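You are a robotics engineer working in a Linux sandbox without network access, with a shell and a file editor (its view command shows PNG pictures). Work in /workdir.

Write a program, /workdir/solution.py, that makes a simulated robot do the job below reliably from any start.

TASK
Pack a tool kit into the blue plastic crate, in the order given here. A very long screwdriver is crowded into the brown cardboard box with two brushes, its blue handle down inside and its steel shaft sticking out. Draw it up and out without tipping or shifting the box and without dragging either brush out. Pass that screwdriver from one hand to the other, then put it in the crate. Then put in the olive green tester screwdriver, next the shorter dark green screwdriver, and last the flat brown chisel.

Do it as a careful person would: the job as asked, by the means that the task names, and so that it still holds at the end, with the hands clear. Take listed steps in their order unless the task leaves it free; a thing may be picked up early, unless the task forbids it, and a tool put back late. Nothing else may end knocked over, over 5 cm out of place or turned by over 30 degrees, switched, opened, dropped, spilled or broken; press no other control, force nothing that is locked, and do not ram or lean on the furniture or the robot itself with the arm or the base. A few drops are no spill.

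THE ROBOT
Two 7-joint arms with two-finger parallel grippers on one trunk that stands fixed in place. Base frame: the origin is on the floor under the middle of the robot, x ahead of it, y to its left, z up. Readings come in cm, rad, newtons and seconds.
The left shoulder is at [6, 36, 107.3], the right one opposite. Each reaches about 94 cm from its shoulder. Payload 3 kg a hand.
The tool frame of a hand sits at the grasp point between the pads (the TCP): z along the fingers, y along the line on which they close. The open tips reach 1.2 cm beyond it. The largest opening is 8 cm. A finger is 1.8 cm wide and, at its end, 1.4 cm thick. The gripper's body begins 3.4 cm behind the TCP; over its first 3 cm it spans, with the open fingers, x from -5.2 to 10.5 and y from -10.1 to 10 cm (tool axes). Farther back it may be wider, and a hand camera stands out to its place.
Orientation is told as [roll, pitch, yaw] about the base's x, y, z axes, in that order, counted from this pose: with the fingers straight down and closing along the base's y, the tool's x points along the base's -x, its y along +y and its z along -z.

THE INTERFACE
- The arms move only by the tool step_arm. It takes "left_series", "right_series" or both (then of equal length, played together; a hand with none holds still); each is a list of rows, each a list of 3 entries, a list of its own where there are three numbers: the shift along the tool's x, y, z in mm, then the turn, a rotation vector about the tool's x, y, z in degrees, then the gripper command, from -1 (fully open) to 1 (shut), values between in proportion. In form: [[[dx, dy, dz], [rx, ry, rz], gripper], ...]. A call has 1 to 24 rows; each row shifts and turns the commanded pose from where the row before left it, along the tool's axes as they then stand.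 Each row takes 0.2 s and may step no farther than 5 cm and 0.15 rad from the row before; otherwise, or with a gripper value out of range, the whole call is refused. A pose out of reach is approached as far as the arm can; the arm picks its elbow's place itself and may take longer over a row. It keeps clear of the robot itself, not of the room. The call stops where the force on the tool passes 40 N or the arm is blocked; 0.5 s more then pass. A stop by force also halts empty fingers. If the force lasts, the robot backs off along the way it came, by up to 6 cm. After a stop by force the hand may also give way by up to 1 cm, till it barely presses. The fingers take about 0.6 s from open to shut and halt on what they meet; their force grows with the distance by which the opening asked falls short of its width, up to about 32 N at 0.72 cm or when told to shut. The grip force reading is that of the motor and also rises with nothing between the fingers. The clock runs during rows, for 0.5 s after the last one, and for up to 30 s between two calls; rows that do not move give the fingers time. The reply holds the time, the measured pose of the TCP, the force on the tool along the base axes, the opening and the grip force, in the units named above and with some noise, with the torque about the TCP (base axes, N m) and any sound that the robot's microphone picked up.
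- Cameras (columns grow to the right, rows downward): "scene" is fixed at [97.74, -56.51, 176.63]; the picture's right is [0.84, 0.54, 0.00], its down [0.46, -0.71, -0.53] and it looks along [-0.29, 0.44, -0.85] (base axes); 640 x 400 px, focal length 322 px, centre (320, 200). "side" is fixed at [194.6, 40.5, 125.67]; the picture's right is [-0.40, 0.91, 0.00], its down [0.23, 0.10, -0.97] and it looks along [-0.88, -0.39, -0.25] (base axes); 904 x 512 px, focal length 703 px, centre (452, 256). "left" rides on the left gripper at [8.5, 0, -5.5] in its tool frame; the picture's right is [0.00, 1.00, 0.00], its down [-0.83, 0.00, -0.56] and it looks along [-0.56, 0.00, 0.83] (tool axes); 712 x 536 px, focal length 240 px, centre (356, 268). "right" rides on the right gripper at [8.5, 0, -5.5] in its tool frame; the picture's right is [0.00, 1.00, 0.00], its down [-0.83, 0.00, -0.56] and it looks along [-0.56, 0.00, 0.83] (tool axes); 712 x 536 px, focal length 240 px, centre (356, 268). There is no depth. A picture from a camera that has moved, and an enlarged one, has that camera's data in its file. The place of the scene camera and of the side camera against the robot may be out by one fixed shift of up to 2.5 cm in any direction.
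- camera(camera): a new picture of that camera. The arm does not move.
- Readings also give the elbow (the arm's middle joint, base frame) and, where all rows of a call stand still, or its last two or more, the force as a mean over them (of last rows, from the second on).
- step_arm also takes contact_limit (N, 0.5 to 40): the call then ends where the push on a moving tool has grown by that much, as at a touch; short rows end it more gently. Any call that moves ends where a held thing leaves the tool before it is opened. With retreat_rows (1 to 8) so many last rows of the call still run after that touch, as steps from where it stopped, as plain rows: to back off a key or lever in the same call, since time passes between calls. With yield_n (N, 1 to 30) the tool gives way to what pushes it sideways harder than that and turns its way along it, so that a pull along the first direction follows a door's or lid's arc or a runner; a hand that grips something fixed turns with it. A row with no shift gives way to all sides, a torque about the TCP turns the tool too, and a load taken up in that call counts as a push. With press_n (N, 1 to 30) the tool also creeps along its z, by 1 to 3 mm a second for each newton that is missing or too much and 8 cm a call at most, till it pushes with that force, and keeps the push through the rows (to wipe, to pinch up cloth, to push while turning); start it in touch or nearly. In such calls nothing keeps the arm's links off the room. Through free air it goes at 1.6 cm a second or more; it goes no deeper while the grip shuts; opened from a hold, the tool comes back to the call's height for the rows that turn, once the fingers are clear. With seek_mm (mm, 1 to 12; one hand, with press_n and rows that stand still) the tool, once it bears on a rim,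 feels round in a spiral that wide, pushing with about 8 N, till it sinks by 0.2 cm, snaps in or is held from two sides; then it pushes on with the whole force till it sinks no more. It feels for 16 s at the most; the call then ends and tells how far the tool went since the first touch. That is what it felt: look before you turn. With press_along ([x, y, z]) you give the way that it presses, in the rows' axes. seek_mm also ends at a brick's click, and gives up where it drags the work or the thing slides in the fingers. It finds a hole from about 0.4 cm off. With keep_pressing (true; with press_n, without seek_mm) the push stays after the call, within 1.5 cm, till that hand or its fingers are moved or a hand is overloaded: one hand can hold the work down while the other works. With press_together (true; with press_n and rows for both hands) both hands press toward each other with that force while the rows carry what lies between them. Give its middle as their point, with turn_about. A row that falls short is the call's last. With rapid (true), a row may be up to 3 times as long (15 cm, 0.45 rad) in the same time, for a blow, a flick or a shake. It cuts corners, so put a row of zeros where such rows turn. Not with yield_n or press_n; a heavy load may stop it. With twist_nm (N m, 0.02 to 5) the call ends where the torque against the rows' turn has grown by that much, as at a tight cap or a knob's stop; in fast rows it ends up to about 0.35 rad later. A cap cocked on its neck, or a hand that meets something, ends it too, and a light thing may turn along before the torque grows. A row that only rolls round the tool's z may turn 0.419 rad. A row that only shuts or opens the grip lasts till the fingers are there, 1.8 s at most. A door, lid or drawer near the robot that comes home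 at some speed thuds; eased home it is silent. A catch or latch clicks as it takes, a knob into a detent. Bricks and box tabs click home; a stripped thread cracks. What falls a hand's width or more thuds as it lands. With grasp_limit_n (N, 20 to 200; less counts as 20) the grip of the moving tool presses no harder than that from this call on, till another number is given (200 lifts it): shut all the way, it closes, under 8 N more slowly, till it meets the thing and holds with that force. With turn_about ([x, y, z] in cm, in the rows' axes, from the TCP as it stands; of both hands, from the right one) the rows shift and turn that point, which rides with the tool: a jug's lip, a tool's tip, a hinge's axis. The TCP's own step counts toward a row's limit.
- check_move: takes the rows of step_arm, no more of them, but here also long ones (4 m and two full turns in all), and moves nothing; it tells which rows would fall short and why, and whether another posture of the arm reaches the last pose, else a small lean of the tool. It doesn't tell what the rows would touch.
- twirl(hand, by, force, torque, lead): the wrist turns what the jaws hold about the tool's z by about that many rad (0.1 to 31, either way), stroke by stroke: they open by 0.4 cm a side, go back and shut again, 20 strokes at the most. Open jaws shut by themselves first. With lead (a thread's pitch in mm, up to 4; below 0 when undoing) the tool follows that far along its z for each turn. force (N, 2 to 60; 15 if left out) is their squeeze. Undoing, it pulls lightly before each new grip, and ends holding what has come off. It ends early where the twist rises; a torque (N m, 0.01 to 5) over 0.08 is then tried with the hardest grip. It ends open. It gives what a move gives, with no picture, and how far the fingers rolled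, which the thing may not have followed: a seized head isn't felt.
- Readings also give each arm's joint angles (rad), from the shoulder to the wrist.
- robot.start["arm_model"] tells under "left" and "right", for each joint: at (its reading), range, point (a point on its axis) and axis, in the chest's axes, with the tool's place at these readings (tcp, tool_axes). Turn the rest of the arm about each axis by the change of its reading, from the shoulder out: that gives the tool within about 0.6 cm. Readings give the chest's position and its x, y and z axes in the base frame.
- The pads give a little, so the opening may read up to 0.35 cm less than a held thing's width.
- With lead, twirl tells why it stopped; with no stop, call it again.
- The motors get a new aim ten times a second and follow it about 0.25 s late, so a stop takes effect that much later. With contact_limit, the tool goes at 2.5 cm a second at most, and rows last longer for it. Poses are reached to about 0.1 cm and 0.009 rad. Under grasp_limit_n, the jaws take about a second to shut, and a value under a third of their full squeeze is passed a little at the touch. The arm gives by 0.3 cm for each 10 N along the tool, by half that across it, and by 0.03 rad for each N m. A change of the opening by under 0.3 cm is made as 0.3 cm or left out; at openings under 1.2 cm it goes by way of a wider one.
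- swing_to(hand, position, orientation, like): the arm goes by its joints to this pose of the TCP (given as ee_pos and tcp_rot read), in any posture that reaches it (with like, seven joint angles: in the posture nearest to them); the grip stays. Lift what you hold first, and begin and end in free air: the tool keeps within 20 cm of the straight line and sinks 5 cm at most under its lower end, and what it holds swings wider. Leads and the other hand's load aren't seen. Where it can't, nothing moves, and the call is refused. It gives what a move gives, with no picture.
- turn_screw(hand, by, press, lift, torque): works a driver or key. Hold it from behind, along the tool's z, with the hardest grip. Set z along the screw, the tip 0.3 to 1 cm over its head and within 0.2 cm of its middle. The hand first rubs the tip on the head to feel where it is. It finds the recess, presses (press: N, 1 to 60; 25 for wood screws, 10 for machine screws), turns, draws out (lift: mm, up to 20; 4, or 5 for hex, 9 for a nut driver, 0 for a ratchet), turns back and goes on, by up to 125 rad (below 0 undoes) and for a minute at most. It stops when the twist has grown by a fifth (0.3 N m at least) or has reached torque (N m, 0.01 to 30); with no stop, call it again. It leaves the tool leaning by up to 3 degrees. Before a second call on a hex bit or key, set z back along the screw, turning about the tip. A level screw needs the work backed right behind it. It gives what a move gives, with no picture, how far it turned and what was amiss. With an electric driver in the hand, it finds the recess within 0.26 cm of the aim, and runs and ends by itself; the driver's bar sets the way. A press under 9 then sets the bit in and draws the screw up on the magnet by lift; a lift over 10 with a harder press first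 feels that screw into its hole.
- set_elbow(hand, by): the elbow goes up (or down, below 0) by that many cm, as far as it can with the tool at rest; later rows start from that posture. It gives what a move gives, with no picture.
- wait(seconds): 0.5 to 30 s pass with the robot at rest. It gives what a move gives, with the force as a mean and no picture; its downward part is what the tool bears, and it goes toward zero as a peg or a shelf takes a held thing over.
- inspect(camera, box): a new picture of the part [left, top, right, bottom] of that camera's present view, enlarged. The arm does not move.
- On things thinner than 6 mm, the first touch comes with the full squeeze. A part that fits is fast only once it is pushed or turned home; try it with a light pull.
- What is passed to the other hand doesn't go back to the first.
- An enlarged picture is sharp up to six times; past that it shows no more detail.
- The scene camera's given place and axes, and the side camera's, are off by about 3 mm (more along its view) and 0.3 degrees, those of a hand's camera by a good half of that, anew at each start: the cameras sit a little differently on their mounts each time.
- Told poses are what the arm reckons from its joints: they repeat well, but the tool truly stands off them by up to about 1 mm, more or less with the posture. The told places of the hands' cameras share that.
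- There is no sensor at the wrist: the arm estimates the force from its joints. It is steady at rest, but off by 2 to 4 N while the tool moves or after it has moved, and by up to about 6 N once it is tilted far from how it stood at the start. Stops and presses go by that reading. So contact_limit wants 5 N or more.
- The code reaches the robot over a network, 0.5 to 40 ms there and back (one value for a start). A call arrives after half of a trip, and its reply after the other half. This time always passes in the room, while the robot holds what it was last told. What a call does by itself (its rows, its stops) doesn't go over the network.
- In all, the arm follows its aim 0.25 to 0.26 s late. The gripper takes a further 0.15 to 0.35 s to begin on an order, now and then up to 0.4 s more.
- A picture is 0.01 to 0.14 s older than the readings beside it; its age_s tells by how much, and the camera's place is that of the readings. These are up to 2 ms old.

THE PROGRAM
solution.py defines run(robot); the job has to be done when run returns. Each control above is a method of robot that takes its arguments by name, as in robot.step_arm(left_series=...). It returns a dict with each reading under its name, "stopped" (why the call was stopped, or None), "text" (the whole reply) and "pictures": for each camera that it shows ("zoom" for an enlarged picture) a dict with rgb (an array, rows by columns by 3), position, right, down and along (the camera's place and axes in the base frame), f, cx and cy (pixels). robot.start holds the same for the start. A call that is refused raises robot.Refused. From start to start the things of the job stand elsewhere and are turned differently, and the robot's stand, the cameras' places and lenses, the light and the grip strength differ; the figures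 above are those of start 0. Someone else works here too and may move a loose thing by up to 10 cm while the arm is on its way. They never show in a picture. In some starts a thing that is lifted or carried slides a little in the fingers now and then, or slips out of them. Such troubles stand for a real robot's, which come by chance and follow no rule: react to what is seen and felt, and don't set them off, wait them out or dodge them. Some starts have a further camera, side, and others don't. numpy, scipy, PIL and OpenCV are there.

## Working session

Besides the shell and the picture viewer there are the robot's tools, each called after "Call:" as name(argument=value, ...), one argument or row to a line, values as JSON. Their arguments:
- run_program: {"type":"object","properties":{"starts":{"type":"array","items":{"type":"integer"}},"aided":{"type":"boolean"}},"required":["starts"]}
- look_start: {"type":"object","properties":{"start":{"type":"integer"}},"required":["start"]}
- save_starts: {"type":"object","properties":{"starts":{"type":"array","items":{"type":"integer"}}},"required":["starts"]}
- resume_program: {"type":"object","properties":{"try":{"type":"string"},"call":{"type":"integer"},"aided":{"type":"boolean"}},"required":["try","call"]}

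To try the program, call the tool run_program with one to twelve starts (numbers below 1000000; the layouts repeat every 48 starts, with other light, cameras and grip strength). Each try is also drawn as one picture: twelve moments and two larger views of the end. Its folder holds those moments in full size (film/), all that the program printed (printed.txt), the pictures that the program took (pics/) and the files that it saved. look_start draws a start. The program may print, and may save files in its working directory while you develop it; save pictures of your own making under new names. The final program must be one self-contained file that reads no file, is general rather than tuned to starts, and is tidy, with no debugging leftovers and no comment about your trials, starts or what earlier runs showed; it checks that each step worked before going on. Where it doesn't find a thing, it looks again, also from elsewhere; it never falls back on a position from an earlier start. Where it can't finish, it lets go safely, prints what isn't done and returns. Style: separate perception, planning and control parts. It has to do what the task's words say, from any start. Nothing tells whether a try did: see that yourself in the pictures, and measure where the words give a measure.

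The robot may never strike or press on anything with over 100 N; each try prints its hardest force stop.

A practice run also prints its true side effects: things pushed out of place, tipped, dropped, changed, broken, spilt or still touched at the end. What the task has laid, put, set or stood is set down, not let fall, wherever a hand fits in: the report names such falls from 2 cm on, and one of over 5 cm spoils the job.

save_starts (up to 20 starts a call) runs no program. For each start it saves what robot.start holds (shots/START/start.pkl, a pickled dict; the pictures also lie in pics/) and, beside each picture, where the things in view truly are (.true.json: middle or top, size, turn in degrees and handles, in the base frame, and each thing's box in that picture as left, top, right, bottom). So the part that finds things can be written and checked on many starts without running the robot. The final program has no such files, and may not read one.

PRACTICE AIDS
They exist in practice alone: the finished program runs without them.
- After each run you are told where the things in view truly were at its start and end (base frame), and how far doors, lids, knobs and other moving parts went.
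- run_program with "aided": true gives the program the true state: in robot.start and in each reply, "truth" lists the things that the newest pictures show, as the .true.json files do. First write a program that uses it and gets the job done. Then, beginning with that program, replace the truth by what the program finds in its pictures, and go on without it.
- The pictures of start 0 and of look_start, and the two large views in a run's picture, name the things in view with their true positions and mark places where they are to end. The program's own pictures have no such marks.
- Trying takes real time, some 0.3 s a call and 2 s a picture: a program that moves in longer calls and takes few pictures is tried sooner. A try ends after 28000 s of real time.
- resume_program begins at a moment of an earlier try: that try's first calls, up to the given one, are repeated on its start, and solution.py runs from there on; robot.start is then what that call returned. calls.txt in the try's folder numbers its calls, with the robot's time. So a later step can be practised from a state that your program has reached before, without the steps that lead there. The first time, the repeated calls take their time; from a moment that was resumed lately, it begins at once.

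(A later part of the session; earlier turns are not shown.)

```bash
cd /workdir && cat src/b_perception.py
```

```text
# =============================================================================
# Perception
# =============================================================================

def ramp(x, low, high):
    return np.clip((x - low) / (high - low), 0, 1)


def sample(image, pixels):
    """Bilinear values of an image at pixels (..., 2)."""
    grid = pixels.reshape(pixels.shape[0], -1, 2).astype(np.float32)
    values = cv2.remap(image, grid, None, cv2.INTER_LINEAR, borderMode=cv2.BORDER_CONSTANT)
    return values.reshape(pixels.shape[:-1] + image.shape[2:])


def chroma(log_rgb):
    """Green against magenta, and blue against red, of logarithmic RGB values (..., 3)."""
    r, g, b = np.moveaxis(log_rgb, -1, 0)
    return 2 * g - r - b, b - r


def colour_match(log_rgb, name):
    """How well white-balanced logarithmic RGB values fit a colour, from 0 to 1."""
    green, blue = chroma(log_rgb)
    if name == "blue":
        return ramp(blue, 0.22, 0.45) * ramp(green, 0.05, -0.08)
    if name == "red":
        return ramp(green, -0.15, -0.35) * ramp(blue, -0.15, -0.35)
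    if name == "green":
        return ramp(green, 0.08, 0.24) * ramp(blue, 0.05, 0.17)
    if name == "olive":
        return ramp(green, 0.08, 0.2) * ramp(blue, 0.19, 0.07)
    return ramp(green, -0.06, 0.0) * ramp(green, 0.2, 0.12) * ramp(blue, 0.02, -0.08)


def colour_cast(view):
    """A camera's tint, taken from the grey surfaces that fill most of a wide view."""
    tints = np.c_[chroma(view.log[::4, ::4][view.clear[::4, ::4] > 0])]
    grey = np.array([0.05, -0.2])
    for radius in (0.35, 0.25, 0.15, 0.12, 0.12):
        distances = np.linalg.norm(tints - grey, axis=1)
        grey = np.median(tints[distances <= max(radius, np.percentile(distances, 5))], axis=0)
    return np.array([-grey[1], grey[0], grey[1]], np.float32) / 2


class View:
    """A picture with its camera, and a mask of the pixels that the robot does not hide."""

    def __init__(self, picture, cast=0.0):
        self.rgb = np.asarray(picture["rgb"])
        self.eye = np.asarray(picture["position"], float)
        self.focal = float(picture["f"])
        lens = [[self.focal, 0, picture["cx"] - 0.5], [0, self.focal, picture["cy"] - 0.5], [0, 0, 1]]
        self.matrix = np.array(lens) @ np.array([picture[k] for k in ("right", "down", "along")])
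        self.size = self.rgb.shape[1::-1]
        self.log = np.log(cv2.GaussianBlur(self.rgb.astype(np.float32), (0, 0), 0.7) + 12) - cast
        self.clear = np.ones(self.rgb.shape[:2], np.float32)

    def project(self, points):
        p = (points - self.eye) @ self.matrix.T
        return p[..., :2] / np.maximum(p[..., 2:], 0.05)

    def depth(self, points):
        return (points - self.eye) @ self.matrix[2]

    def homography(self, z):
        """Maps (x, y) on the level z to pixels."""
        return self.matrix @ np.array([[1, 0, -self.eye[0]], [0, 1, -self.eye[1]], [0, 0, z - self.eye[2]]])

    def blank_solid(self, mask, points):
        """Clears from a mask what the convex solid with these corners covers."""
        a, b = (points[k] for k in np.triu_indices(len(points), 1))
        da, db = self.depth(a) - 0.5, self.depth(b) - 0.5
        cut = da * db < 0
        crossings = a[cut] + (b - a)[cut] * (da[cut] / (da - db)[cut])[:, None]
        ahead = np.vstack([points[self.depth(points) >= 0.5], crossings])
        if len(ahead) > 2:
            pixels = np.clip(self.project(ahead), -2e4, 2e4).astype(np.int32)
            cv2.fillConvexPoly(mask, cv2.convexHull(pixels), 0)

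    def blank_balls(self, mask, balls):
        balls = balls[self.depth(balls[:, :3]) > balls[:, 3]]
        rays = balls[:, :3] - self.eye
        depths = self.depth(balls[:, :3])
        radii = self.focal * balls[:, 3] * np.linalg.norm(rays, axis=1) / depths ** 2
        for (u, v), radius in zip(self.project(balls[:, :3]), radii):
            if abs(u) < 4000 and abs(v) < 4000 and radius < 1500:
                cv2.circle(mask, (int(u), int(v)), int(radius) + 1, 0, -1)

    def blank_hand(self, tcp, opening):
        """Masks the hand that carries this camera."""
        self.blank_solid(self.clear, carry(tcp, corners((-2.2, -10.2, -6), (2.2, 10.2, -3.4))))
        for side in (-1, 1):
            y = opening / 2
            pad = corners((-1.05, y - 0.15, -0.7), (1.05, y + 1.55, 1.3))
            root = corners((-1.2, y + 0.9, -3.6), (1.2, y + 2.8, -2.2))
            for solid in (pad, np.vstack([pad[::2], root])):
                self.blank_solid(self.clear, carry(tcp, solid * (1, side, 1)))

    def open_to_bench(self, room):
        """The mask of pixels in which neither robot, walls, box nor clutter hide the bench."""
        mask = self.clear.copy()
        high = CRATE_SIZE * (0.5, 0.5, 1)
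        for axis, side in itertools.product((0, 1), (-1, 1)):
            low = -high * (1, 1, 0)
            low[axis] = high[axis] - CRATE_WALL
            self.blank_solid(mask, carry(room.crate, corners(low, high) * (side, side, 1)))
        if room.box is not None:
            high = BOX_SIZE * (0.5, 0.5, 1)
            self.blank_solid(mask, carry(room.box, corners(-high * (1, 1, 0), high)))
        points = room.clutter[::1 + len(room.clutter) // 6000]
        self.blank_balls(mask, np.c_[points, np.full(len(points), 0.5)])
        return mask


class Chart:
    """A grid of square cells on a level; rows run along y, columns along x."""

    def __init__(self, low, high, cell):
        self.low, self.cell = np.asarray(low, float), cell
        self.size = tuple(np.ceil((np.asarray(high) - low) / cell).astype(int))

    def warp(self, view, image, z):
        to_level = [[self.cell, 0, self.low[0]], [0, self.cell, self.low[1]], [0, 0, 1]]
        out = cv2.warpPerspective(image, view.homography(z) @ to_level, self.size,
                                  flags=cv2.INTER_LINEAR | cv2.WARP_INVERSE_MAP)
        out[view.depth(self.points(z)) < 1] = 0
        return out

    def points(self, z):
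        rows, columns = np.indices(self.size[::-1])
        return np.dstack([self.place(np.dstack([columns, rows])), np.full(rows.shape, z)])

    def place(self, cells):
        return self.low + np.asarray(cells) * self.cell

    def count(self, points):
        cells = np.round((points[:, :2] - self.low) / self.cell).astype(int)
        cells = cells[((cells >= 0) & (cells < self.size)).all(1)]
        counts = np.zeros(self.size[::-1], np.float32)
        np.add.at(counts, (cells[:, 1], cells[:, 0]), 1)
        return counts

    def mean_over(self, image, offsets):
        """For each cell, the mean of an image at the given (x, y) offsets from it."""
        reach = int(np.abs(offsets).max() / self.cell) + 2
        kernel = Chart((-reach * self.cell,) * 2, ((reach + 0.5) * self.cell,) * 2, self.cell).count(offsets)
        return cv2.filter2D(image, -1, kernel / kernel.sum(), borderType=cv2.BORDER_CONSTANT)


def rectangle_sides(length, width, yaw, step=0.2):
    """Points along the two long and the two short sides of a rectangle."""
    rot = spin(EZ, yaw)[:2, :2]
    along, across = (np.arange(step / 2, d, step) - d / 2 for d in (length, width))
    sides = [np.c_[along, np.full_like(along, k * width / 2)] for k in (-1, 1)]
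    sides += [np.c_[np.full_like(across, k * length / 2), across] for k in (-1, 1)]
    return [side @ rot.T for side in sides]


# ---- depth ------------------------------------------------------------------

def stereo_cloud(centre, around, planes=96):
    """Points and their colours, from a view and four views shifted crosswise round it."""
    def detail(view):
        return view.log - cv2.GaussianBlur(view.log, (0, 0), 4)

    def window(image):
        return cv2.blur(cv2.transform(image, np.ones((1, 3), np.float32)), (7, 7))

    nearness = np.linspace(1 / (centre.eye[2] + 30), 1 / 15, planes)
    own = detail(centre)
    own_power = window(own * own) + 3e-4
    layers = [np.dstack([detail(view), view.clear]) for view in around]
    agreement = np.empty((planes,) + centre.clear.shape, np.float16)
    for k, z in enumerate(centre.eye[2] - 1 / nearness):
        scores = []
        for view, layer in zip(around, layers):
            moved = cv2.warpPerspective(layer, view.homography(z) @ inverse(centre.homography(z)),
                                        centre.size, flags=cv2.INTER_LINEAR | cv2.WARP_INVERSE_MAP)
            seen = cv2.cvtColor(moved, cv2.COLOR_RGBA2RGB)
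            score = 2 * window(own * seen) / (own_power + window(seen * seen))
            scores.append(np.where(moved[..., 3] > 0.99, score, -1))
        agreement[k] = (np.maximum(scores[0], scores[2]) + np.maximum(scores[1], scores[3])) / 2
    peak = np.clip(agreement.argmax(0), 1, planes - 2)
    below, best, above = (np.take_along_axis(agreement, peak[None] + d, 0)[0].astype(float) for d in (-1, 0, 1))
    plane = peak + np.clip(0.5 * (below - above) / np.minimum(below - 2 * best + above, -1e-6), -0.5, 0.5)
    rival = np.full(best.shape, -1.0)
    for k in range(planes):
        rival = np.maximum(rival, np.where(np.abs(peak - k) > 3, agreement[k], -1))
    sure = (best > 0.65) & (best - rival > 0.12) & (peak < planes - 2) & (centre.clear > 0)
    patches = np.where(sure, plane * 16, -16).astype(np.int16)
    cv2.filterSpeckles(patches, -16, 60, 12)
    v, u = np.nonzero(patches > 0)
    rays = np.c_[u, v, np.ones(len(u))] @ inverse(centre.matrix).T
    drop = 1 / np.interp(plane[v, u], np.arange(planes), nearness)
    downward = rays[:, 2] < -0.25 * np.linalg.norm(rays, axis=1)
    points = centre.eye + rays * (drop / np.maximum(-rays[:, 2], 1e-3))[:, None]
    return points[downward], centre.log[v, u][downward]


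def find_bench(points):
    """The bench's level and its outline, counter-clockwise."""
    counts, edges = np.histogram(points[:, 2], np.arange(40, 105, 0.5))
    level = edges[ndimage.uniform_filter1d(counts, 3).argmax()]
    for _ in range(3):
        level = np.median(points[np.abs(points[:, 2] - level) < 1.2, 2])
    chart = Chart((20, -80), (125, 80), 1.0)
    filled = chart.count(points[np.abs(points[:, 2] - level) < 1.0]) > 3
    labels, _ = ndimage.label(ndimage.binary_dilation(filled, iterations=2))
    filled &= np.bincount(labels[filled], minlength=labels.max() + 1)[labels] > 60
    if filled.sum() < 200:
        raise Setback("the bench was not found")
    cells = np.argwhere(filled)[:, ::-1].astype(np.int32)
    return level, chart.place(cv2.convexHull(cells, clockwise=False)[:, 0])


def find_rim(points, length, width):
    """Middle, yaw and covered share of the rectangle that runs best through the points."""
    chart = Chart((30, -70), (135, 75), 0.25)
    filled = np.minimum(cv2.GaussianBlur(np.minimum(chart.count(points), 2), (0, 0), 1.3), 0.8) / 0.8
    best = (-1.0, None, None)
    for yaw in np.radians(np.arange(0, 180, 1.5)):
        score = chart.mean_over(filled, np.vstack(rectangle_sides(length, width, yaw)))
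        score -= 0.5 * chart.mean_over(filled, np.vstack(rectangle_sides(length + 3, width + 3, yaw)))
        _, top, _, cell = cv2.minMaxLoc(score)
        if top > best[0]:
            best = (top, chart.place(cell), yaw)
    return best


def find_clutter(points, level, crate, box):
    """Points that fill all else that stands on the bench or reaches over it."""
    points = points[(points[:, 2] > level + 2.8) & (points[:, 2] < level + 45)]
    points = points[block_distance(points, crate, CRATE_SIZE) > 2.0]
    if box is not None:
        points = points[block_distance(points, box, BOX_SIZE) > 1.3]
    cells, counts = np.unique(np.round(points / Room.CELL).astype(int), axis=0, return_counts=True)
    cells = cells[counts > 1]
    if not len(cells):
        return np.empty((0, 3))
    index = tuple(((cells - cells.min(0)) // 2).T)
    grid = np.zeros(np.max(index, axis=1) + 1, bool)
    grid[index] = True
    group = ndimage.label(grid, np.ones((3, 3, 3)))[0][index]
    points = cells[np.bincount(group)[group] > 12] * Room.CELL
    overhanging = points[:, 2] > level + BOX_SIZE[2] - 3
    bottom = np.where(overhanging, points[:, 2] - 1.8, level)
    columns = [points[points[:, 2] - d >= bottom] - d * EZ for d in np.arange(0, BOX_SIZE[2], Room.CELL)]
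    return np.unique(np.round(np.vstack(columns), 2), axis=0)


def build_room(points, colours, views):
    """The room's model from a stereo cloud and the views that it came from."""
    level, outline = find_bench(points)
    height = points[:, 2] - level
    blue = colour_match(colours, "blue") > 0.5
    rim = blue & (np.abs(height - CRATE_SIZE[2] + 1) < 2.5)
    share, middle, yaw = find_rim(points[rim], *CRATE_SIZE[:2] - CRATE_WALL)
    if share < 0.25:
        raise Setback("the crate was not found")
    crate = pose(spin(EZ, yaw), (*middle, level))
    crate, share = fit_crate(views, crate)
    if not share > 0.3:
        raise Setback("the crate's outline does not fit")
    loose = ~(blue & within(points, crate, CRATE_SIZE, 4.0))
    handle = points[loose & blue & (height < 5)]
    if len(handle):
        loose &= (height > 5) | (spatial.cKDTree(handle).query(points, distance_upper_bound=2.0)[0] > 2.0)
    rim = loose & ~blue & (np.abs(height - BOX_SIZE[2] + 0.4) < 1.2)
    share, middle, yaw = find_rim(points[rim], *BOX_SIZE[:2] - 0.6)
    box, brush = None, np.empty((0, 3))
    if share > 0.3:
        box = pose(spin(EZ, yaw), (*middle, level))
        red = (colour_match(colours, "red") > 0.5) & (height > BOX_SIZE[2] - 2)
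        brush = points[red & within(points, box, BOX_SIZE * (1, 0.5, 1) + (28, 0, 0))]
    return Room(level, outline, crate, box, find_clutter(points[loose], level, crate, box), brush)


# ---- outline fitting --------------------------------------------------------

LEAST_SCORE, SURE_SCORE = 0.33, 0.45
STEPS = 41
MIDDLE = STEPS // 2


@dataclass
class Outline:
    """Points on a thing's outline as seen from one eye."""
    points: np.ndarray
    normals: np.ndarray
    parts: np.ndarray     # which side or end each point belongs to
    tinted: np.ndarray    # whether the thing's own colour lies just inside the point


def contrast(difference):
    return np.linalg.norm(difference, axis=-1) + 1.5 * np.std(difference, axis=-1)


def edge_profiles(view, mask, line, colour, reach):
    """How much each outline point looks like an edge at each shift along its normal,
    and whether the point is in view."""
    rays = line.points - view.eye
    half = np.maximum(0.9 * np.linalg.norm(rays, axis=1)[:, None] / view.focal, max(reach / 18, 0.05))
    tangents = unit(np.cross(line.normals, rays))[:, None]
    shifts = np.linspace(-reach, reach, STEPS)

    def look(image, across):
        places = line.points[:, None] + line.normals[:, None] * (shifts + across)[..., None]
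        return sum(sample(image, view.project(places + tangents * d)) for d in (-0.15, 0, 0.15)) / 3

    step = contrast(look(view.log, -half) - look(view.log, half))
    edge = step / (step + 0.18)
    if line.tinted.any():
        inner, outer = (colour_match(look(view.log, side * 1.6 * half), colour) for side in (-1, 1))
        edge = np.where(line.tinted[:, None], (edge + np.maximum(inner - outer, 0)) / 2, edge)
    clear = look(mask, 0 * half) > 0.99
    return edge * clear, clear[:, MIDDLE] & (view.depth(line.points) > 1)


def fit_outline(views, masks, outline, colour, T, pivot, freedoms, reaches):
    """Moves the pose T within its freedoms till its outline lies on the pictures' edges.

    A freedom is a shift and a turn about the pivot, sized to the range that is searched."""
    freedoms = np.asarray(freedoms, float)
    trials = np.random.default_rng(0).normal(0, 0.45, (1500, len(freedoms)))
    for reach in reaches:
        scale = reach / reaches[0]
        tables, slopes = [], []
        for view, mask in zip(views, masks):
            line = outline(T, view.eye)
            edge, seen = edge_profiles(view, mask, line, colour, reach)
            tables.append(edge[seen])
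            slopes.append((np.c_[line.normals, np.cross(line.points - pivot, line.normals)] @ freedoms.T)[seen])
        table, slope = np.vstack(tables), np.vstack(slopes) * scale / reach * MIDDLE
        table[:, [0, -1]] = 0
        best = np.zeros(len(freedoms))
        for spread in (1.0, 0.35, 0.12):
            tried = np.vstack([best, best + trials * spread])
            index = np.clip(np.rint(tried @ slope.T).astype(int) + MIDDLE, 0, STEPS - 1)
            total = table[np.arange(len(table)), index].sum(1)
            best = tried[np.argmax(total - 0.01 * total.max() * (tried ** 2).sum(1))]
        move = best * scale @ freedoms
        T = pose(spin(move[3:]), pivot + move[:3]) @ shifted(T, -pivot)
        pivot = pivot + move[:3]
    return T


def outline_match(views, masks, outline, colour, T, slack):
    """For each part of an outline that is in view, how far its edges stand out from
    their surroundings; and the largest share of the outline that one view shows."""
    shifts = np.linspace(-1.2, 1.2, STEPS)
    parts, matches, shown = [], [], 0.0
    for view, mask in zip(views, masks):
        line = outline(T, view.eye)
        edge, seen = edge_profiles(view, mask, line, colour, 1.2)
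        match = edge[:, np.abs(shifts) < slack].max(1) - 0.7 * edge[:, shifts > slack + 0.4].mean(1)
        parts.append(line.parts[seen])
        matches.append(match[seen])
        shown = max(shown, seen.mean())
    parts, matches = np.concatenate(parts), np.concatenate(matches)
    return {k: matches[parts == k].mean() for k in np.unique(parts) if np.sum(parts == k) > 2}, shown


def level_freedoms(T, along, across, turn):
    forward = spin(EZ, heading(T))
    return [np.r_[forward[:, 0] * along, 0, 0, 0], np.r_[forward[:, 1] * across, 0, 0, 0],
            np.r_[0, 0, 0, EZ * turn]]


def crate_outline(T, eye):
    """The crate's outer edges as they stand against the bench: the rim's, or the foot's."""
    local_eye = (eye - T[:3, 3]) @ T[:3, :3]
    points, normals = [], []
    for axis, side in itertools.product((0, 1), (-1, 1)):
        outward, along = np.eye(3)[axis] * side, np.eye(3)[1 - axis]
        half = CRATE_SIZE[axis] / 2
        if local_eye @ outward - half < 0.04 * (local_eye[2] - CRATE_SIZE[2]):
            middle = outward * half + EZ * (CRATE_SIZE[2] - 0.4)
        else:
            middle = outward * (half - 0.3) + 0.4 * EZ
        line = middle + np.linspace(-1, 1, 20)[:, None] * along * (CRATE_SIZE[1 - axis] / 2 - 3.5)
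        across = unit(np.cross(along, line - local_eye))
        points.append(line)
        normals.append(across * np.sign(across @ outward)[:, None])
    return Outline(carry(T, np.vstack(points)), np.vstack(normals) @ T[:3, :3].T,
                   np.repeat(np.arange(4), 20), np.ones(80, bool))


def fit_crate(views, T):
    """The crate's pose near T and how well it fits; NaN if too little of it is in view."""
    masks = [view.clear for view in views]
    T = fit_outline(views, masks, crate_outline, "blue", T, T[:3, 3],
                    level_freedoms(T, 2.0, 2.0, 0.08), (2.0, 1.5))
    match, _ = outline_match(views, masks, crate_outline, "blue", T, 0.55)
    ends, sides = ([m for k, m in match.items() if k // 2 == axis] for axis in (0, 1))
    return T, min(np.mean(ends), np.mean(sides)) if ends and sides else np.nan


def tool_outline(tool):
    """A function that gives a tool's outline. Its parts: the two sides, the ends, the shaft."""
    s = np.linspace(0.4, tool.handle - 0.3, 22)
    if not tool.flat:
        s = np.r_[s, np.linspace(tool.handle + 0.8, tool.length - 0.6, 10 + int(tool.length / 3))]
    widening = (tool.radius(s + 0.2) - tool.radius(s - 0.2)) / 0.4

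    def outline(T, eye):
        axis = T[:3, 0]
        centres = tool.point(T, np.r_[s, 0, tool.handle]) + T[:3, 2] * tool.lying * tool.flat
        rays = unit(centres - eye)
        across = unit(np.cross(axis, rays))
        ahead = np.cross(rays, across)
        spoke = T[:3, 1] * np.sign(across @ T[:3, 1])[:, None] if tool.flat else across
        points, normals, parts = [], [], []
        for part, side in enumerate((-1, 1)):
            points.append(centres[:-2] + side * spoke[:-2] * tool.radius(s)[:, None])
            normals.append(unit(side * across[:-2] - ahead[:-2] * widening[:, None]))
            parts.append(np.where(s < tool.handle, part, 3))
        for k, side, radius in ((-2, -1, tool.radius(0)), (-1, 1, tool.radius(tool.handle))):
            bulge = 0 if tool.flat else radius * abs(rays[k] @ axis)
            spread = np.linspace(-0.6, 0.6, 6)[:, None] * spoke[k] * radius
            points.append(centres[k] + side * ahead[k] * bulge + spread)
            normals.append(np.tile(side * ahead[k], (6, 1)))
            parts.append(np.full(6, 2))
        parts = np.concatenate(parts)
        return Outline(np.vstack(points), np.vstack(normals), parts, (parts < 3) & (not tool.flat))

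    return outline


@dataclass
class Sighting:
    pose: np.ndarray
    score: float      # how well the part in view fits
    shown: float      # the share of the outline that is in view


def fit_tool(views, masks, tool, T, freedoms, reaches, pivot):
    outline = tool_outline(tool)
    T = fit_outline(views, masks, outline, tool.colour, T, pivot, freedoms, reaches)
    match, shown = outline_match(views, masks, outline, tool.colour, T, 0.2)
    if not match:
        return Sighting(T, 0.0, 0.0)
    spine = tool.point(T, np.linspace(0.1, 0.9, 12) * tool.handle)
    skin = np.vstack([spine + T[:3, 1] * k * tool.radius(2.0) for k in (-0.5, 0, 0.5)])
    tint = np.concatenate([colour_match(sample(view.log, view.project(skin)), tool.colour)
                           [sample(mask, view.project(skin)) > 0.99] for view, mask in zip(views, masks)])
    tint = ramp(tint.mean(), 0.3, 0.7) if len(tint) > 5 else 1.0
    return Sighting(T, tint * (np.mean(list(match.values())) + min(match.values())) / 2, shown)


def end_on(view, tool, T):
    """Whether a view shows a tool's handle so nearly from one end that its place along the axis is lost."""
    return abs(unit(tool.point(T, tool.handle / 2) - view.eye) @ T[:3, 0]) > 0.8


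def fit_lying(view, mask, tool, T):
    freedoms = level_freedoms(T, 0.0 if end_on(view, tool, T) else 1.6, 1.0, 2.5 / tool.length)
    return fit_tool([view], [mask], tool, T, freedoms, (1.6, 0.8, 0.4), tool.point(T, tool.handle / 2))


# ---- finding the tools ------------------------------------------------------

def handle_guesses(tool, view, mask, chart, z):
    """Middles and headings of the tool, from patches of its handle's colour."""
    patch = chart.warp(view, colour_match(view.log, tool.colour) * mask, z) > 0.5
    patch = cv2.morphologyEx(patch.astype(np.uint8), cv2.MORPH_CLOSE, np.ones((3, 3)))
    patch = cv2.morphologyEx(patch, cv2.MORPH_OPEN, np.ones((3, 3)))
    count, labels, stats, _ = cv2.connectedComponentsWithStats(patch)
    share = stats[:, cv2.CC_STAT_AREA] * chart.cell ** 2 / (tool.handle * 2 * tool.radius(tool.handle / 2))
    fitting = [k for k in range(1, count) if 0.25 < share[k] < 2.5]
    for k in sorted(fitting, key=lambda k: abs(np.log(share[k])))[:3]:
        points = chart.place(np.argwhere(labels == k)[:, ::-1])
        axis = np.linalg.eigh(np.cov(points.T))[1][:, 1]
        for way in (axis, -axis):
            yield points.mean(0) + way * (tool.length - tool.handle) / 2, np.arctan2(way[1], way[0])


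def bar_guesses(tool, view, mask, chart, z):
    """Middles and headings of the tool, from calm rectangles of its size with edges all round."""
    layers = np.dstack([chart.warp(view, view.log, z), chart.warp(view, mask, z)])
    length, half = int(tool.length / chart.cell), round(tool.radius(0) / chart.cell)
    side = int(np.hypot(*chart.size))
    found = []
    for degrees in range(0, 180, 3):
        turn = cv2.getRotationMatrix2D((chart.size[0] / 2, chart.size[1] / 2), degrees, 1)
        turn[:, 2] += (side - np.array(chart.size)) / 2
        turned = cv2.warpAffine(layers, turn, (side, side))
        steps = []
        for axis, window in ((0, (5, 1)), (1, (1, 5))):
            smooth = cv2.blur(turned, window)
            before, after = np.roll(smooth, 1, axis), np.roll(smooth, -1, axis)
            step = np.sqrt(cv2.transform((after - before) ** 2, np.float32([[1, 1, 1, 0]])))
            steps.append(step / (step + 0.12) * (np.minimum(before[..., 3], after[..., 3]) > 0.99))
        lines, ends = cv2.blur(steps[0], (length, 1)), cv2.blur(steps[1], (1, 2 * half))
        ridge, ends = cv2.dilate(lines, np.ones((3, 1))), cv2.dilate(ends, np.ones((1, 3)))
        score = np.minimum(np.roll(ridge, half, 0), np.roll(ridge, -half, 0))
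        score += 0.4 * np.minimum(np.roll(ends, length // 2, 1), np.roll(ends, -(length // 2), 1))
        score -= 0.5 * (ridge + np.roll(lines, 2 * half, 0) + np.roll(lines, -2 * half, 0))
        _, top, _, cell = cv2.minMaxLoc(score)
        found.append((top, chart.place(cv2.invertAffineTransform(turn) @ (*cell, 1)), np.radians(degrees)))
    chosen = []
    for _, middle, yaw in sorted(found, key=lambda row: -row[0]):
        if len(chosen) < 5 and all(np.linalg.norm(middle - other) > 2.5 for other, _ in chosen):
            chosen.append((middle, yaw))
    return chosen


def search_chart(view, mask, room, centre, span):
    """A chart of the part of the bench within span of the centre that a view shows, or None."""
    coarse = Chart(np.asarray(centre[:2]) - span, np.asarray(centre[:2]) + span, 1.0)
    points = coarse.points(room.level)
    points = points[(coarse.warp(view, mask, room.level) > 0.99) & (room.inland(points) > -4)]
    return Chart(points.min(0)[:2] - 1, points.max(0)[:2] + 1, 0.15) if len(points) > 20 else None


def sight_tool(views, room, tool, centre, span):
    """Sightings of a tool that lies on the bench or in the crate, the best first."""
    sightings = []
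    for view in views:
        mask = view.open_to_bench(room)
        chart = search_chart(view, mask, room, centre, span)
        if chart is None:
            continue
        guess = bar_guesses if tool.flat else handle_guesses
        for middle, yaw in guess(tool, view, mask, chart, room.floor(centre) + tool.lying * (1 + tool.flat)):
            T = tool.lying_at(middle, yaw, room.floor(np.r_[middle, 0]))
            if room.inland(middle) > -2 and not end_on(view, tool, T):
                sightings.append(fit_lying(view, mask, tool, T))
    spine = np.linspace(0, tool.handle, 7)
    sightings = [s for s in sightings
                 if s.shown > 0.4 and np.median(room.tool_distance(tool.point(s.pose, spine), tool)) > 0.2]
    return sorted(sightings, key=lambda s: -s.score * min(s.shown + 0.3, 1))


def sight_again(view, room, tool, T):
    """Sightings of a tool that is expected at T; the one there comes first if it is sure."""
    there = fit_lying(view, view.open_to_bench(room), tool, T)
    if there.score > SURE_SCORE and there.shown > 0.15:
        return [there]
    others = sight_tool([view], room, tool, tool.point(T), 17)
    return sorted(others + [there] * bool(there.shown > 0.15), key=lambda s: -s.score)


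def sight_held(view, hold, tcp):
    """A sighting, from the side, of a held tool that may have slid or swung between the fingers."""
    tool, expected, closing = hold.tool, tcp @ hold.grip, tcp[:3, 1]
    step = 1.6 / hold.lever
    slides, swings = combinations(np.arange(-2, 3) * 2.0, np.arange(-int(0.9 / step), int(0.9 / step) + 1) * step)
    oddness = np.hypot(slides / 2.5, swings / 0.25)
    best, best_merit = None, -np.inf
    for k in np.argsort(oddness):
        if best and best_merit > SURE_SCORE and oddness[k] > 0.6:
            break
        T = pose(spin(closing, swings[k]), tcp[:3, 3]) @ shifted(expected, expected[:3, 0] * slides[k] - tcp[:3, 3])
        freedoms = [np.r_[T[:3, 0] * 1.5, 0, 0, 0], np.r_[np.cross(T[:3, 0], closing) * 0.8, 0, 0, 0],
                    np.r_[0, 0, 0, closing * step]]
        sighting = fit_tool([view], [view.clear], tool, T, freedoms, (1.5, 0.7, 0.4), tcp[:3, 3])
        merit = sighting.score * min(sighting.shown / 0.3, 1) - 0.02 * oddness[k]
        if merit > best_merit:
            best, best_merit = sighting, merit
    return best
```

```bash
cd /workdir && cat src/c_planning.py
```

```text
# =============================================================================
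# Planning
# =============================================================================

LEAST_SLACK = 0.25
SKIM = 0.1
STAND_OFF = 11.0
LIFT = 3.5
RELEASE_GAP = 1.6
SWING = 0.12


def patch(centre, half):
    """The corners of a level patch round a point."""
    return corners(centre - np.r_[half, 0], centre + np.r_[half, 0])


def least(balls, distances):
    return (distances - balls[..., 3]).min(-1)


def separation(a, b):
    """The least gap between two sets of balls."""
    a, b = a.astype(np.float32), b.astype(np.float32)
    squares = dot(a[..., :3], a[..., :3]) + np.swapaxes(dot(b[..., :3], b[..., :3]), -1, -2)
    squares -= 2 * a[..., :3] @ np.swapaxes(b[..., :3], -1, -2)
    return (np.sqrt(np.abs(squares)) - a[..., 3:] - b[..., None, :, 3]).min((-1, -2))


def backed(T, by):
    """A hand's pose drawn back along its fingers."""
    return shifted(T, -T[..., :3, 2] * by)


def lean(T):
    return np.arccos(np.clip(-T[..., 2, 2], -1, 1))


def effort_of(start, goals):
    """A small cost for how far a hand has to go and to turn."""
    cosine = ((start[:3, :3] * goals[..., :3, :3]).sum((-1, -2)) - 1) / 2
    return 0.015 * np.linalg.norm(goals[..., :3, 3] - start[:3, 3], axis=-1) + 0.3 * np.arccos(np.clip(cosine, -1, 1))


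def strain(*slacks):
    """A cost for each row of slacks that grows as one runs out; over 100 once one has."""
    slacks = np.column_stack(slacks)
    short = np.maximum(LEAST_SLACK - slacks, 0)
    return (3 * np.exp(-np.maximum(slacks, 0) / 0.6) + 10 * short).sum(1) + 100 * short.any(1)


def optimise(cost, bounds, rng, effort=1.0):
    """The cheapest parameters that a random search within the bounds finds, and their cost."""
    low, high = np.array(bounds, float).T

    def costs(rows):
        return np.concatenate([cost(part.T) for part in np.array_split(rows, 1 + len(rows) // 300)])

    pool = rng.uniform(low, high, (int(1500 * effort), len(low)))
    price = costs(pool)
    for spread, lines in ((0.15, 40), (0.1, 28), (0.07, 20), (0.05, 14), (0.03, 10), (0.03, 6), (0.015, 4), (0.008, 3)):
        kept = np.argsort(price)[:int(lines * effort + 0.5)]
        steps = rng.normal(0, spread, (len(kept), 400 // lines, len(low))) * (high - low)
        steps *= rng.random(steps.shape) < 0.6
        steps[:, 0] = 0
        tried = np.clip(pool[kept, None] + steps, low, high)
        prices = costs(tried.reshape(-1, len(low))).reshape(len(kept), -1)
        pool, price = tried[np.arange(len(kept)), prices.argmin(1)], prices.min(1)
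    return pool[price.argmin()], price.min()


def square_grip(s, flip, pitch):
    """The pose of a tool in a hand that holds it at s, pitched about the line of closing."""
    rot = spin(EY, pitch) @ spin(EZ, np.pi * (flip > 0)) @ FINGERS_DOWN
    return inverse(pose(rot, np.multiply.outer(s, EX)))


@dataclass
class Pick:
    """A way to take a lying tool: the place along it, and the hand's flip, pitch and skew."""
    hand: str
    tool: Tool
    way: np.ndarray

    @property
    def opening(self):
        width, skew = self.tool.grip_near(self.way[0])[1], np.abs(self.way[3])
        return np.minimum((width + 2 * PAD_HALF_WIDTH * np.sin(skew)) / np.cos(skew) + 2.6, FULL_OPENING)

    def grasp(self, T, floor):
        """The hand's pose on the tool that lies at T, and the hold that it gives."""
        s, flip, pitch, skew = self.way
        s = self.tool.grip_near(s)[0]
        rot = spin(EY, pitch) @ spin(EZ, np.pi * (flip > 0)) @ FINGERS_DOWN
        pos = self.tool.point(T, s)
        pos[..., 2] = floor + SKIM + fingertip_depth(rot, 0)
        grip = inverse(pose(spin(EZ, heading(T)) @ rot, pos)) @ T
        return pose(spin(EZ, heading(T) + skew) @ rot, pos), Hold(self.hand, self.tool, grip)


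@dataclass
class Berth:
    """Where a hand lets go of a tool, how far above that it comes in, and the gap left under it."""
    tcp: np.ndarray
    rise: float
    gap: float


class Planner:
    """Chooses grasps, places and routes that the arms can reach without touching anything."""

    def __init__(self, arms, room):
        self.arms, self.room = arms, room
        self.rng = np.random.default_rng(0)

    def search(self, cost, bounds, what):
        for effort in (1.0, 3.0):
            best, price = optimise(cost, bounds, self.rng, effort)
            if price < 100:
                return best, price
        raise Setback(f"there is no clear way to {what}")

    def clearance(self, balls):
        return least(balls, self.room.distance(balls[..., :3]))

    def tool_clearance(self, balls, but):
        return least(balls, self.room.tool_distance(balls[..., :3], but))

    def headroom(self, balls):
        return least(balls, balls[..., 2] - self.room.floor(balls[..., :3]))

    def slacks(self, hand, poses, opening):
        """What a hand has to spare at each of the poses: in reach, in roll, in the wrist,
        between hand or arm and what stands about, and between palm and bench."""
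        arm, limits = self.arms[hand].posture(poses)
        body = place_balls(poses, hand_balls(opening))
        free = [self.clearance(body), self.clearance(arm), self.headroom(body[..., FINGERS:, :]) - 0.6]
        return np.concatenate([limits * (2, 1, 1) - (0, 1.5, 0), np.stack(free, -1)], -1)

    # ---- picking up ---------------------------------------------------------

    def pick_bounds(self, tool):
        return [(tool.grips[0][0], tool.grips[-1][1]), (-1, 1), (-0.75, 0.75), (-0.9, 0.9)]

    def pick_cost(self, pick, T):
        tcp, hold = pick.grasp(T, self.room.floor(pick.tool.point(T)))
        poses = np.stack([tcp, shifted(tcp, EZ * LIFT), backed(tcp, STAND_OFF * 0.6), backed(tcp, STAND_OFF)])
        body = place_balls(tcp, hand_balls(pick.opening))
        cost = strain(self.slacks(pick.hand, poses, pick.opening).min(0), self.tool_clearance(body, pick.tool),
                      self.tool_clearance(body[:, FINGERS:], None))
        off_balance = (hold.place - pick.tool.balance) / pick.tool.length
        return cost + 1.5 * lean(tcp) ** 2 + 3 * np.abs(pick.way[3]) + 8 * pick.way[3] ** 2 + 4 * off_balance ** 2, hold

    def still_clear(self, pick, T):
        return self.pick_cost(Pick(pick.hand, pick.tool, pick.way[:, None]), T)[0][0] < 100

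    def pick(self, hand, tool, T, bounds=(), sequel=lambda hold, rest: 0.0):
        """The best way to take a tool, counting the cost of what the hold is then used for."""
        def cost(p):
            price, hold = self.pick_cost(Pick(hand, tool, p[:4]), T)
            return price + sequel(hold, p[4:])

        best, price = self.search(cost, self.pick_bounds(tool) + list(bounds), f"take the {tool.name}")
        return Pick(hand, tool, best[:4]), price

    # ---- setting down -------------------------------------------------------

    def berth(self, hold, frame, p):
        """The berth for a place (x, y in a frame), heading, roll, dip and gap; and the tool's fall."""
        x, y, yaw, roll, dip, gap_left = p
        tool, gap_left = hold.tool, np.maximum(gap_left, 0)
        rot = spin(EZ, yaw) @ spin(EY, tool.slope + dip) @ spin(EX, roll)
        rot = frame[:3, :3] @ rot @ np.swapaxes(hold.grip[..., :3, :3], -1, -2)
        balls = hold.balls(pose(rot))
        depth = np.maximum(-least(balls, balls[..., 2]), fingertip_depth(rot, hold.width + RELEASE_GAP))
        pos = frame[:3, 3] + np.multiply.outer(x, frame[:3, 0]) + np.multiply.outer(y, frame[:3, 1])
        floor = self.room.floor(pos)
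        pos[..., 2] = floor + depth + gap_left
        tcp = pose(rot, pos)
        fall = tool.point(tcp @ hold.grip, tool.balance)[..., 2] - (floor + tool.lying - tool.slope * tool.balance)
        rise = np.where(self.room.in_crate(pos), CRATE_SIZE[2] - CRATE_FLOOR + 2 - gap_left, LIFT) + SWING * hold.lever
        return Berth(tcp, rise, gap_left), fall

    def berth_cost(self, hold, berth, fall, p):
        poses = np.stack([shifted(berth.tcp, np.multiply.outer(berth.rise * k, EZ)) for k in (0, 0.33, 0.67, 1)])
        opening = hold.width + RELEASE_GAP
        low = np.concatenate([place_balls(berth.tcp, hand_balls(opening)), hold.balls(berth.tcp)], -2)
        cost = strain(self.slacks(hold.hand, poses, opening).min(0), 0.8 * self.tool_clearance(low, hold.tool) + 0.1,
                      4.3 - fall)
        tilt = 0.4 * lean(berth.tcp) ** 2 + (6 if hold.tool.flat else 1.5) * p[3] ** 2 + 3 * p[4] ** 2
        return cost + tilt + 0.5 * np.maximum(fall, 0) ** 2 + 3 * np.maximum(fall - 1.5, 0) + 0.5 * (berth.gap > 0)

    def stow_bounds(self, tool):
        x, y = CRATE_SIZE[:2] / 2 - CRATE_WALL - 3
        roll, dip = 0.3 if tool.flat else 0.6, 4.0 / tool.length
        return [(-x, x), (-y, y), (-np.pi, np.pi), (-roll, roll), (-dip, dip), (-4, 3)]

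    def stow_cost(self, hold, p):
        berth, fall = self.berth(hold, self.room.crate, p)
        balls = place_balls(inverse(self.room.crate), hold.balls(berth.tcp))
        inside = CRATE_SIZE[:2] / 2 - CRATE_WALL - np.abs(balls[..., :2]) - balls[..., 3:]
        return self.berth_cost(hold, berth, fall, p) + strain(inside.min(-2))

    def stow(self, hold, tcp):
        def cost(p):
            return self.stow_cost(hold, p) + effort_of(tcp, self.berth(hold, self.room.crate, p)[0].tcp)

        best, _ = self.search(cost, self.stow_bounds(hold.tool), f"lay the {hold.tool.name} in the crate")
        return self.berth(hold, self.room.crate, best)[0]

    def rest_bounds(self, tool):
        return [(45, 85), (-30, 20), (-np.pi, np.pi), (-0.1, 0.1), (-0.05, 0.05), (0, 0)]

    def rest_cost(self, hold, p, taker):
        """The cost of laying a tool on the bench for a hand to take it up again from above."""
        berth, fall = self.berth(hold, pose(), p)
        balls, T = hold.balls(berth.tcp), berth.tcp @ hold.grip
        again = [self.slacks(taker, hand_pose(hold.tool.point(T, hold.tool.balance) + EZ, heading(T) + turn), 5.0)
                 for turn in (0, np.pi)]
        open_bench = strain(self.room.inland(balls).min(-1) / 4 - 0.5, self.clearance(balls) / 3,
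                            self.tool_clearance(balls, hold.tool) / 2, np.where(self.room.in_crate(T[..., :3, 3]), -9, 9))
        return self.berth_cost(hold, berth, fall, p) + open_bench + np.minimum(*(strain(s) for s in again))

    def rest(self, hold, tcp, taker):
        def cost(p):
            return self.rest_cost(hold, p, taker) + effort_of(tcp, self.berth(hold, pose(), p)[0].tcp)

        best, _ = self.search(cost, self.rest_bounds(hold.tool), f"lay the {hold.tool.name} on the bench")
        return self.berth(hold, pose(), best)[0]

    # ---- passing from hand to hand ------------------------------------------

    MEETING_BOUNDS = [(45, 80), (-25, 15), (6, 26), (-np.pi, np.pi), (-0.9, 0.9), (-0.9, 0.9), (0, 1)]

    def stowing_grips(self, hand, tool):
        """Grips from which a hand can lay a tool in the crate, and their costs."""
        def grip(p):
            return square_grip(*p[:3])

        def cost(p):
            return (self.stow_cost(Hold(hand, tool, grip(p)), p[3:]) + 0.5 * p[2] ** 2
                    + 8 * ((p[0] - tool.balance) / tool.length) ** 2)

        for effort in (1.0, 3.0):
            found = [optimise(cost, [stretch[:2], (flip, flip), (-0.6, 0.6)] + self.stow_bounds(tool), self.rng, effort)
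                     for stretch in tool.grips for flip in (-1, 1)]
            found = [(grip(p), price) for p, price in found if price < 100]
            if found:
                return tuple(np.array(column) for column in zip(*found))
        raise Setback(f"there is no clear way to lay the {tool.name} in the crate")

    def meeting(self, hold, grips, p):
        """The poses of giver and taker, the taker's hold and its cost, for a place (x, y, height),
        a heading, the two hands' rolls about the tool and a choice among the taker's grips."""
        x, y, height, yaw, giver_roll, taker_roll, choice = p
        choice = np.minimum(choice * len(grips[0]), len(grips[0]) - 1).astype(int)
        taken = Hold(OTHER[hold.hand], hold.tool, grips[0][choice])
        T = pose(spin(EZ, yaw), np.stack([x, y, self.room.level + height], -1)) @ pose(pos=-hold.tool.balance * EX)
        giver, taker = (T @ pose(spin(EX, roll)) @ inverse(h.grip) for roll, h in ((giver_roll, hold), (taker_roll, taken)))
        return giver, taker, taken, grips[1][choice]

    def meeting_cost(self, hold, grips, p):
        giver, taker, taken, cost = self.meeting(hold, grips, p)
        hands, arms = [], []
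        for h, tcp in ((hold, giver), (taken, taker)):
            poses = np.stack([tcp, backed(tcp, STAND_OFF)])
            hands.append(place_balls(poses, hand_balls(h.width + 3.5)))
            arms.append(self.arms[h.hand].posture(poses)[0])
            cost = cost + strain(self.slacks(h.hand, poses, h.width + 3.5).min(0) - (0.5, 0, 0.5, 1, 1, 3))
            cost = cost + 0.3 * lean(tcp) ** 2
        bodies = [np.concatenate([hand[0], arm[0]], -2) for hand, arm in zip(hands, arms)]
        balls = hold.balls(giver, SWING)
        cost += strain(separation(hands[0][0], hands[1][0]) / 1.5 - 0.7,
                       np.minimum(separation(arms[0][0], bodies[1]), separation(arms[1][0], bodies[0])) / 2 - 1.5,
                       self.clearance(balls) / 2 - 0.5, self.room.inland(balls).min(-1) / 4,
                       np.where(self.room.in_crate(balls[..., :3]).any(-1), -9, 9))
        return cost + 0.04 * p[2] + 1.0 * np.cos(p[4] - p[5]) ** 2

    def meet(self, hold, grips, tcp):
        """Where the hands meet: the giver's pose, the taker's, and the hold that the taker gets."""
        def cost(p):
            return self.meeting_cost(hold, grips, p) + effort_of(tcp, self.meeting(hold, grips, p)[0])

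        best, _ = self.search(cost, self.MEETING_BOUNDS, f"pass the {hold.tool.name}")
        return self.meeting(hold, grips, best)[:3]

    # ---- looking ------------------------------------------------------------

    def viewpoint(self, hand, now, points, other, flaw):
        """A pose from which a hand's camera has the points in view, and its cost.
        flaw(eye, lines) is the caller's cost for places of the camera and its lines of sight."""
        def cost(tcp):
            eye = carry(tcp, CAMERA_PLACE[None])
            lines = np.linspace(points, eye, 24)[1:]
            body = np.concatenate([place_balls(tcp, HAND[::8]), self.arms[hand].posture(tcp)[0]], -2)
            price = strain(self.slacks(hand, tcp, FULL_OPENING) - (2, 0, 1, 3, 3, 6), separation(body, other[::4]) / 3 - 4)
            price += 20 * (1 - dot(unit(points.mean(0) - eye[:, 0]), tcp[:, :3, :3] @ CAMERA_AIM)[:, 0])
            price += 3 * np.exp(-np.maximum(self.room.distance(lines).min(0), 0) / 1.5).mean(-1)
            return price + flaw(eye[:, 0], lines) + effort_of(now, tcp)

        heights = self.room.level + np.array([14, 48])
        bounds = [(32, 90), (-55, 55), heights, (-np.pi, np.pi), (-1.0, 0.6)]
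        best, price = self.search(lambda p: cost(hand_pose(p[:3].T, p[3], p[4])), bounds, "look")
        staying = cost(now[None])[0] - 1.0
        return (now, staying) if staying < price else (hand_pose(best[:3], *best[3:]), price)

    def overlook(self, hand, now, target, other, earlier):
        """A pose that looks down on a place from elsewhere than the earlier eyes did, and its cost."""
        def flaw(eye, _):
            repeats = sum(4 * np.exp(-np.linalg.norm(eye - seen, axis=1) / 12) for seen in earlier)
            return repeats + 6 * (1 + unit(target - eye)[:, 2]) + (np.linalg.norm(target - eye, axis=1) / 20 - 2) ** 2

        return self.viewpoint(hand, now, patch(target, (4, 4))[::2], other, flaw)

    def side_view(self, now, hold, tcp, other):
        """A pose from which the free hand sees the held tool from the side."""
        points = hold.tool.point(tcp @ hold.grip, np.linspace(0, hold.tool.length, 7))

        def flaw(eye, lines):
            rays = points.mean(0) - eye
            hidden = block_distance(lines, backed(tcp, 30), np.array([7, 21, 26.6])).min(0) < 0.5
            return (4 * hidden.mean(-1) + 4 * (1 - np.abs(unit(rays) @ tcp[:3, 1])) ** 2
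                    + (np.linalg.norm(rays, axis=1) / 50 - 0.9) ** 2)

        return self.viewpoint(OTHER[hold.hand], now, points, other, flaw)[0]

    # ---- routes -------------------------------------------------------------

    def route_slacks(self, hand, poses, opening, hold, other):
        body = place_balls(poses, hand_balls(opening))
        if hold:
            body = np.concatenate([body, hold.balls(poses, SWING)], -2)
        everything = np.concatenate([body, self.arms[hand].posture(poses)[0]], -2)
        free = [self.clearance(body) - 1.0, self.headroom(body) - 1.0, body[..., 0].min(-1) - 22,
                self.tool_clearance(body, hold and hold.tool) - 0.5, separation(everything, other) - 2.0]
        return np.concatenate([self.slacks(hand, poses, opening), np.stack(free, -1)], -1)

    def hazard(self, hold, poses):
        """How badly a tool would land if it fell: far, by a wall or near the bench's edge."""
        points = hold.tool.point(poses @ hold.grip, np.linspace(0, hold.tool.length, 5)[:, None])
        height = points[..., 2].mean(0) - self.room.level
        points[..., 2] = self.room.level + 2
        crowded = np.exp(-np.maximum(self.room.distance(points), 0) / 5).mean(0)
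        return 0.04 * height + 1.5 * crowded + 2 * np.exp(-np.maximum(self.room.inland(points[1]), 0) / 5)

    def detours(self, a, b):
        """Lists of way points from a to b: straight, then up and over, then round about."""
        def raised(c, z):
            return np.r_[c[:2], z, c[3:]]

        top = max(a[2], b[2])
        heights = np.r_[top, np.arange(top + 4, self.room.level + 48, 5.0)]
        yield [a, b]
        for z in heights:
            yield [a, raised(a, z), raised(b, z), b]
        for _ in range(150):
            via = a + (b - a) * self.rng.choice([0, 0.5, 1, 1])
            via[:2] = a[:2] + (b - a)[:2] * self.rng.random() + self.rng.normal(0, 9, 2)
            z = self.rng.choice(heights)
            first, second = self.rng.choice([a[2], a[2] + 3, z]), self.rng.choice([b[2], z])
            yield [a, raised(a, first), raised(via, first), raised(via, second), raised(b, second), b]

    def route(self, hand, start, goal, opening, hold, other):
        """Poses that lead a hand, with what it holds, to a goal and keep it clear of all."""
        a, b = coordinates(start), coordinates(goal)
        short = np.r_[b[:5], a[5] + wrap(b[5] - a[5])]
        long = short - np.r_[np.zeros(5), np.copysign(2 * np.pi, short[5] - a[5])]
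        b = max((short, long), key=lambda end: min(self.arms[hand].posture(
            from_coordinates(np.linspace(a, end, 90)))[1][:, 1].min(), 1.5))
        ends = self.route_slacks(hand, np.stack([start, goal]), opening, hold, other)
        allowance = np.maximum(0.6 - ends, 0)
        unavoidable = strain((ends + allowance).min(0)[None])[0]
        best = (100.0, None)
        for points in self.detours(a, b):
            legs = [(p, q) for p, q in zip(points, points[1:]) if np.abs(q - p).max() > 1e-3] or [(a, b)]
            sizes = np.array([leg_size(p, q) for p, q in legs]) @ (1, 30 if hold else 12)
            along = np.vstack([np.linspace(p, q, int(size / 2.5) + 2) for (p, q), size in zip(legs, sizes)])
            near = np.clip(1.3 - np.linalg.norm(along[:, :3] - [[a[:3]], [b[:3]]], axis=-1) / 10, 0, 1)
            poses = from_coordinates(along)
            price = sizes.sum() * (0.02 + (0.04 * self.hazard(hold, poses).mean() if hold else 0))
            if price + unavoidable > best[0] - 0.1:
                continue
            slacks = self.route_slacks(hand, poses, opening, hold, other)
            price += strain((slacks + (near[..., None] * allowance[:, None]).max(0)).min(0)[None])[0]
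            if price < best[0]:
                best = (price, legs)
        if best[1] is None:
            raise Setback(f"there is no clear route for the {hand} hand")
        return [from_coordinates(c) for p, q in best[1]
                for c in np.linspace(p, q, int(abs(q[5] - p[5]) / 2.2) + 2)[1:]]
```

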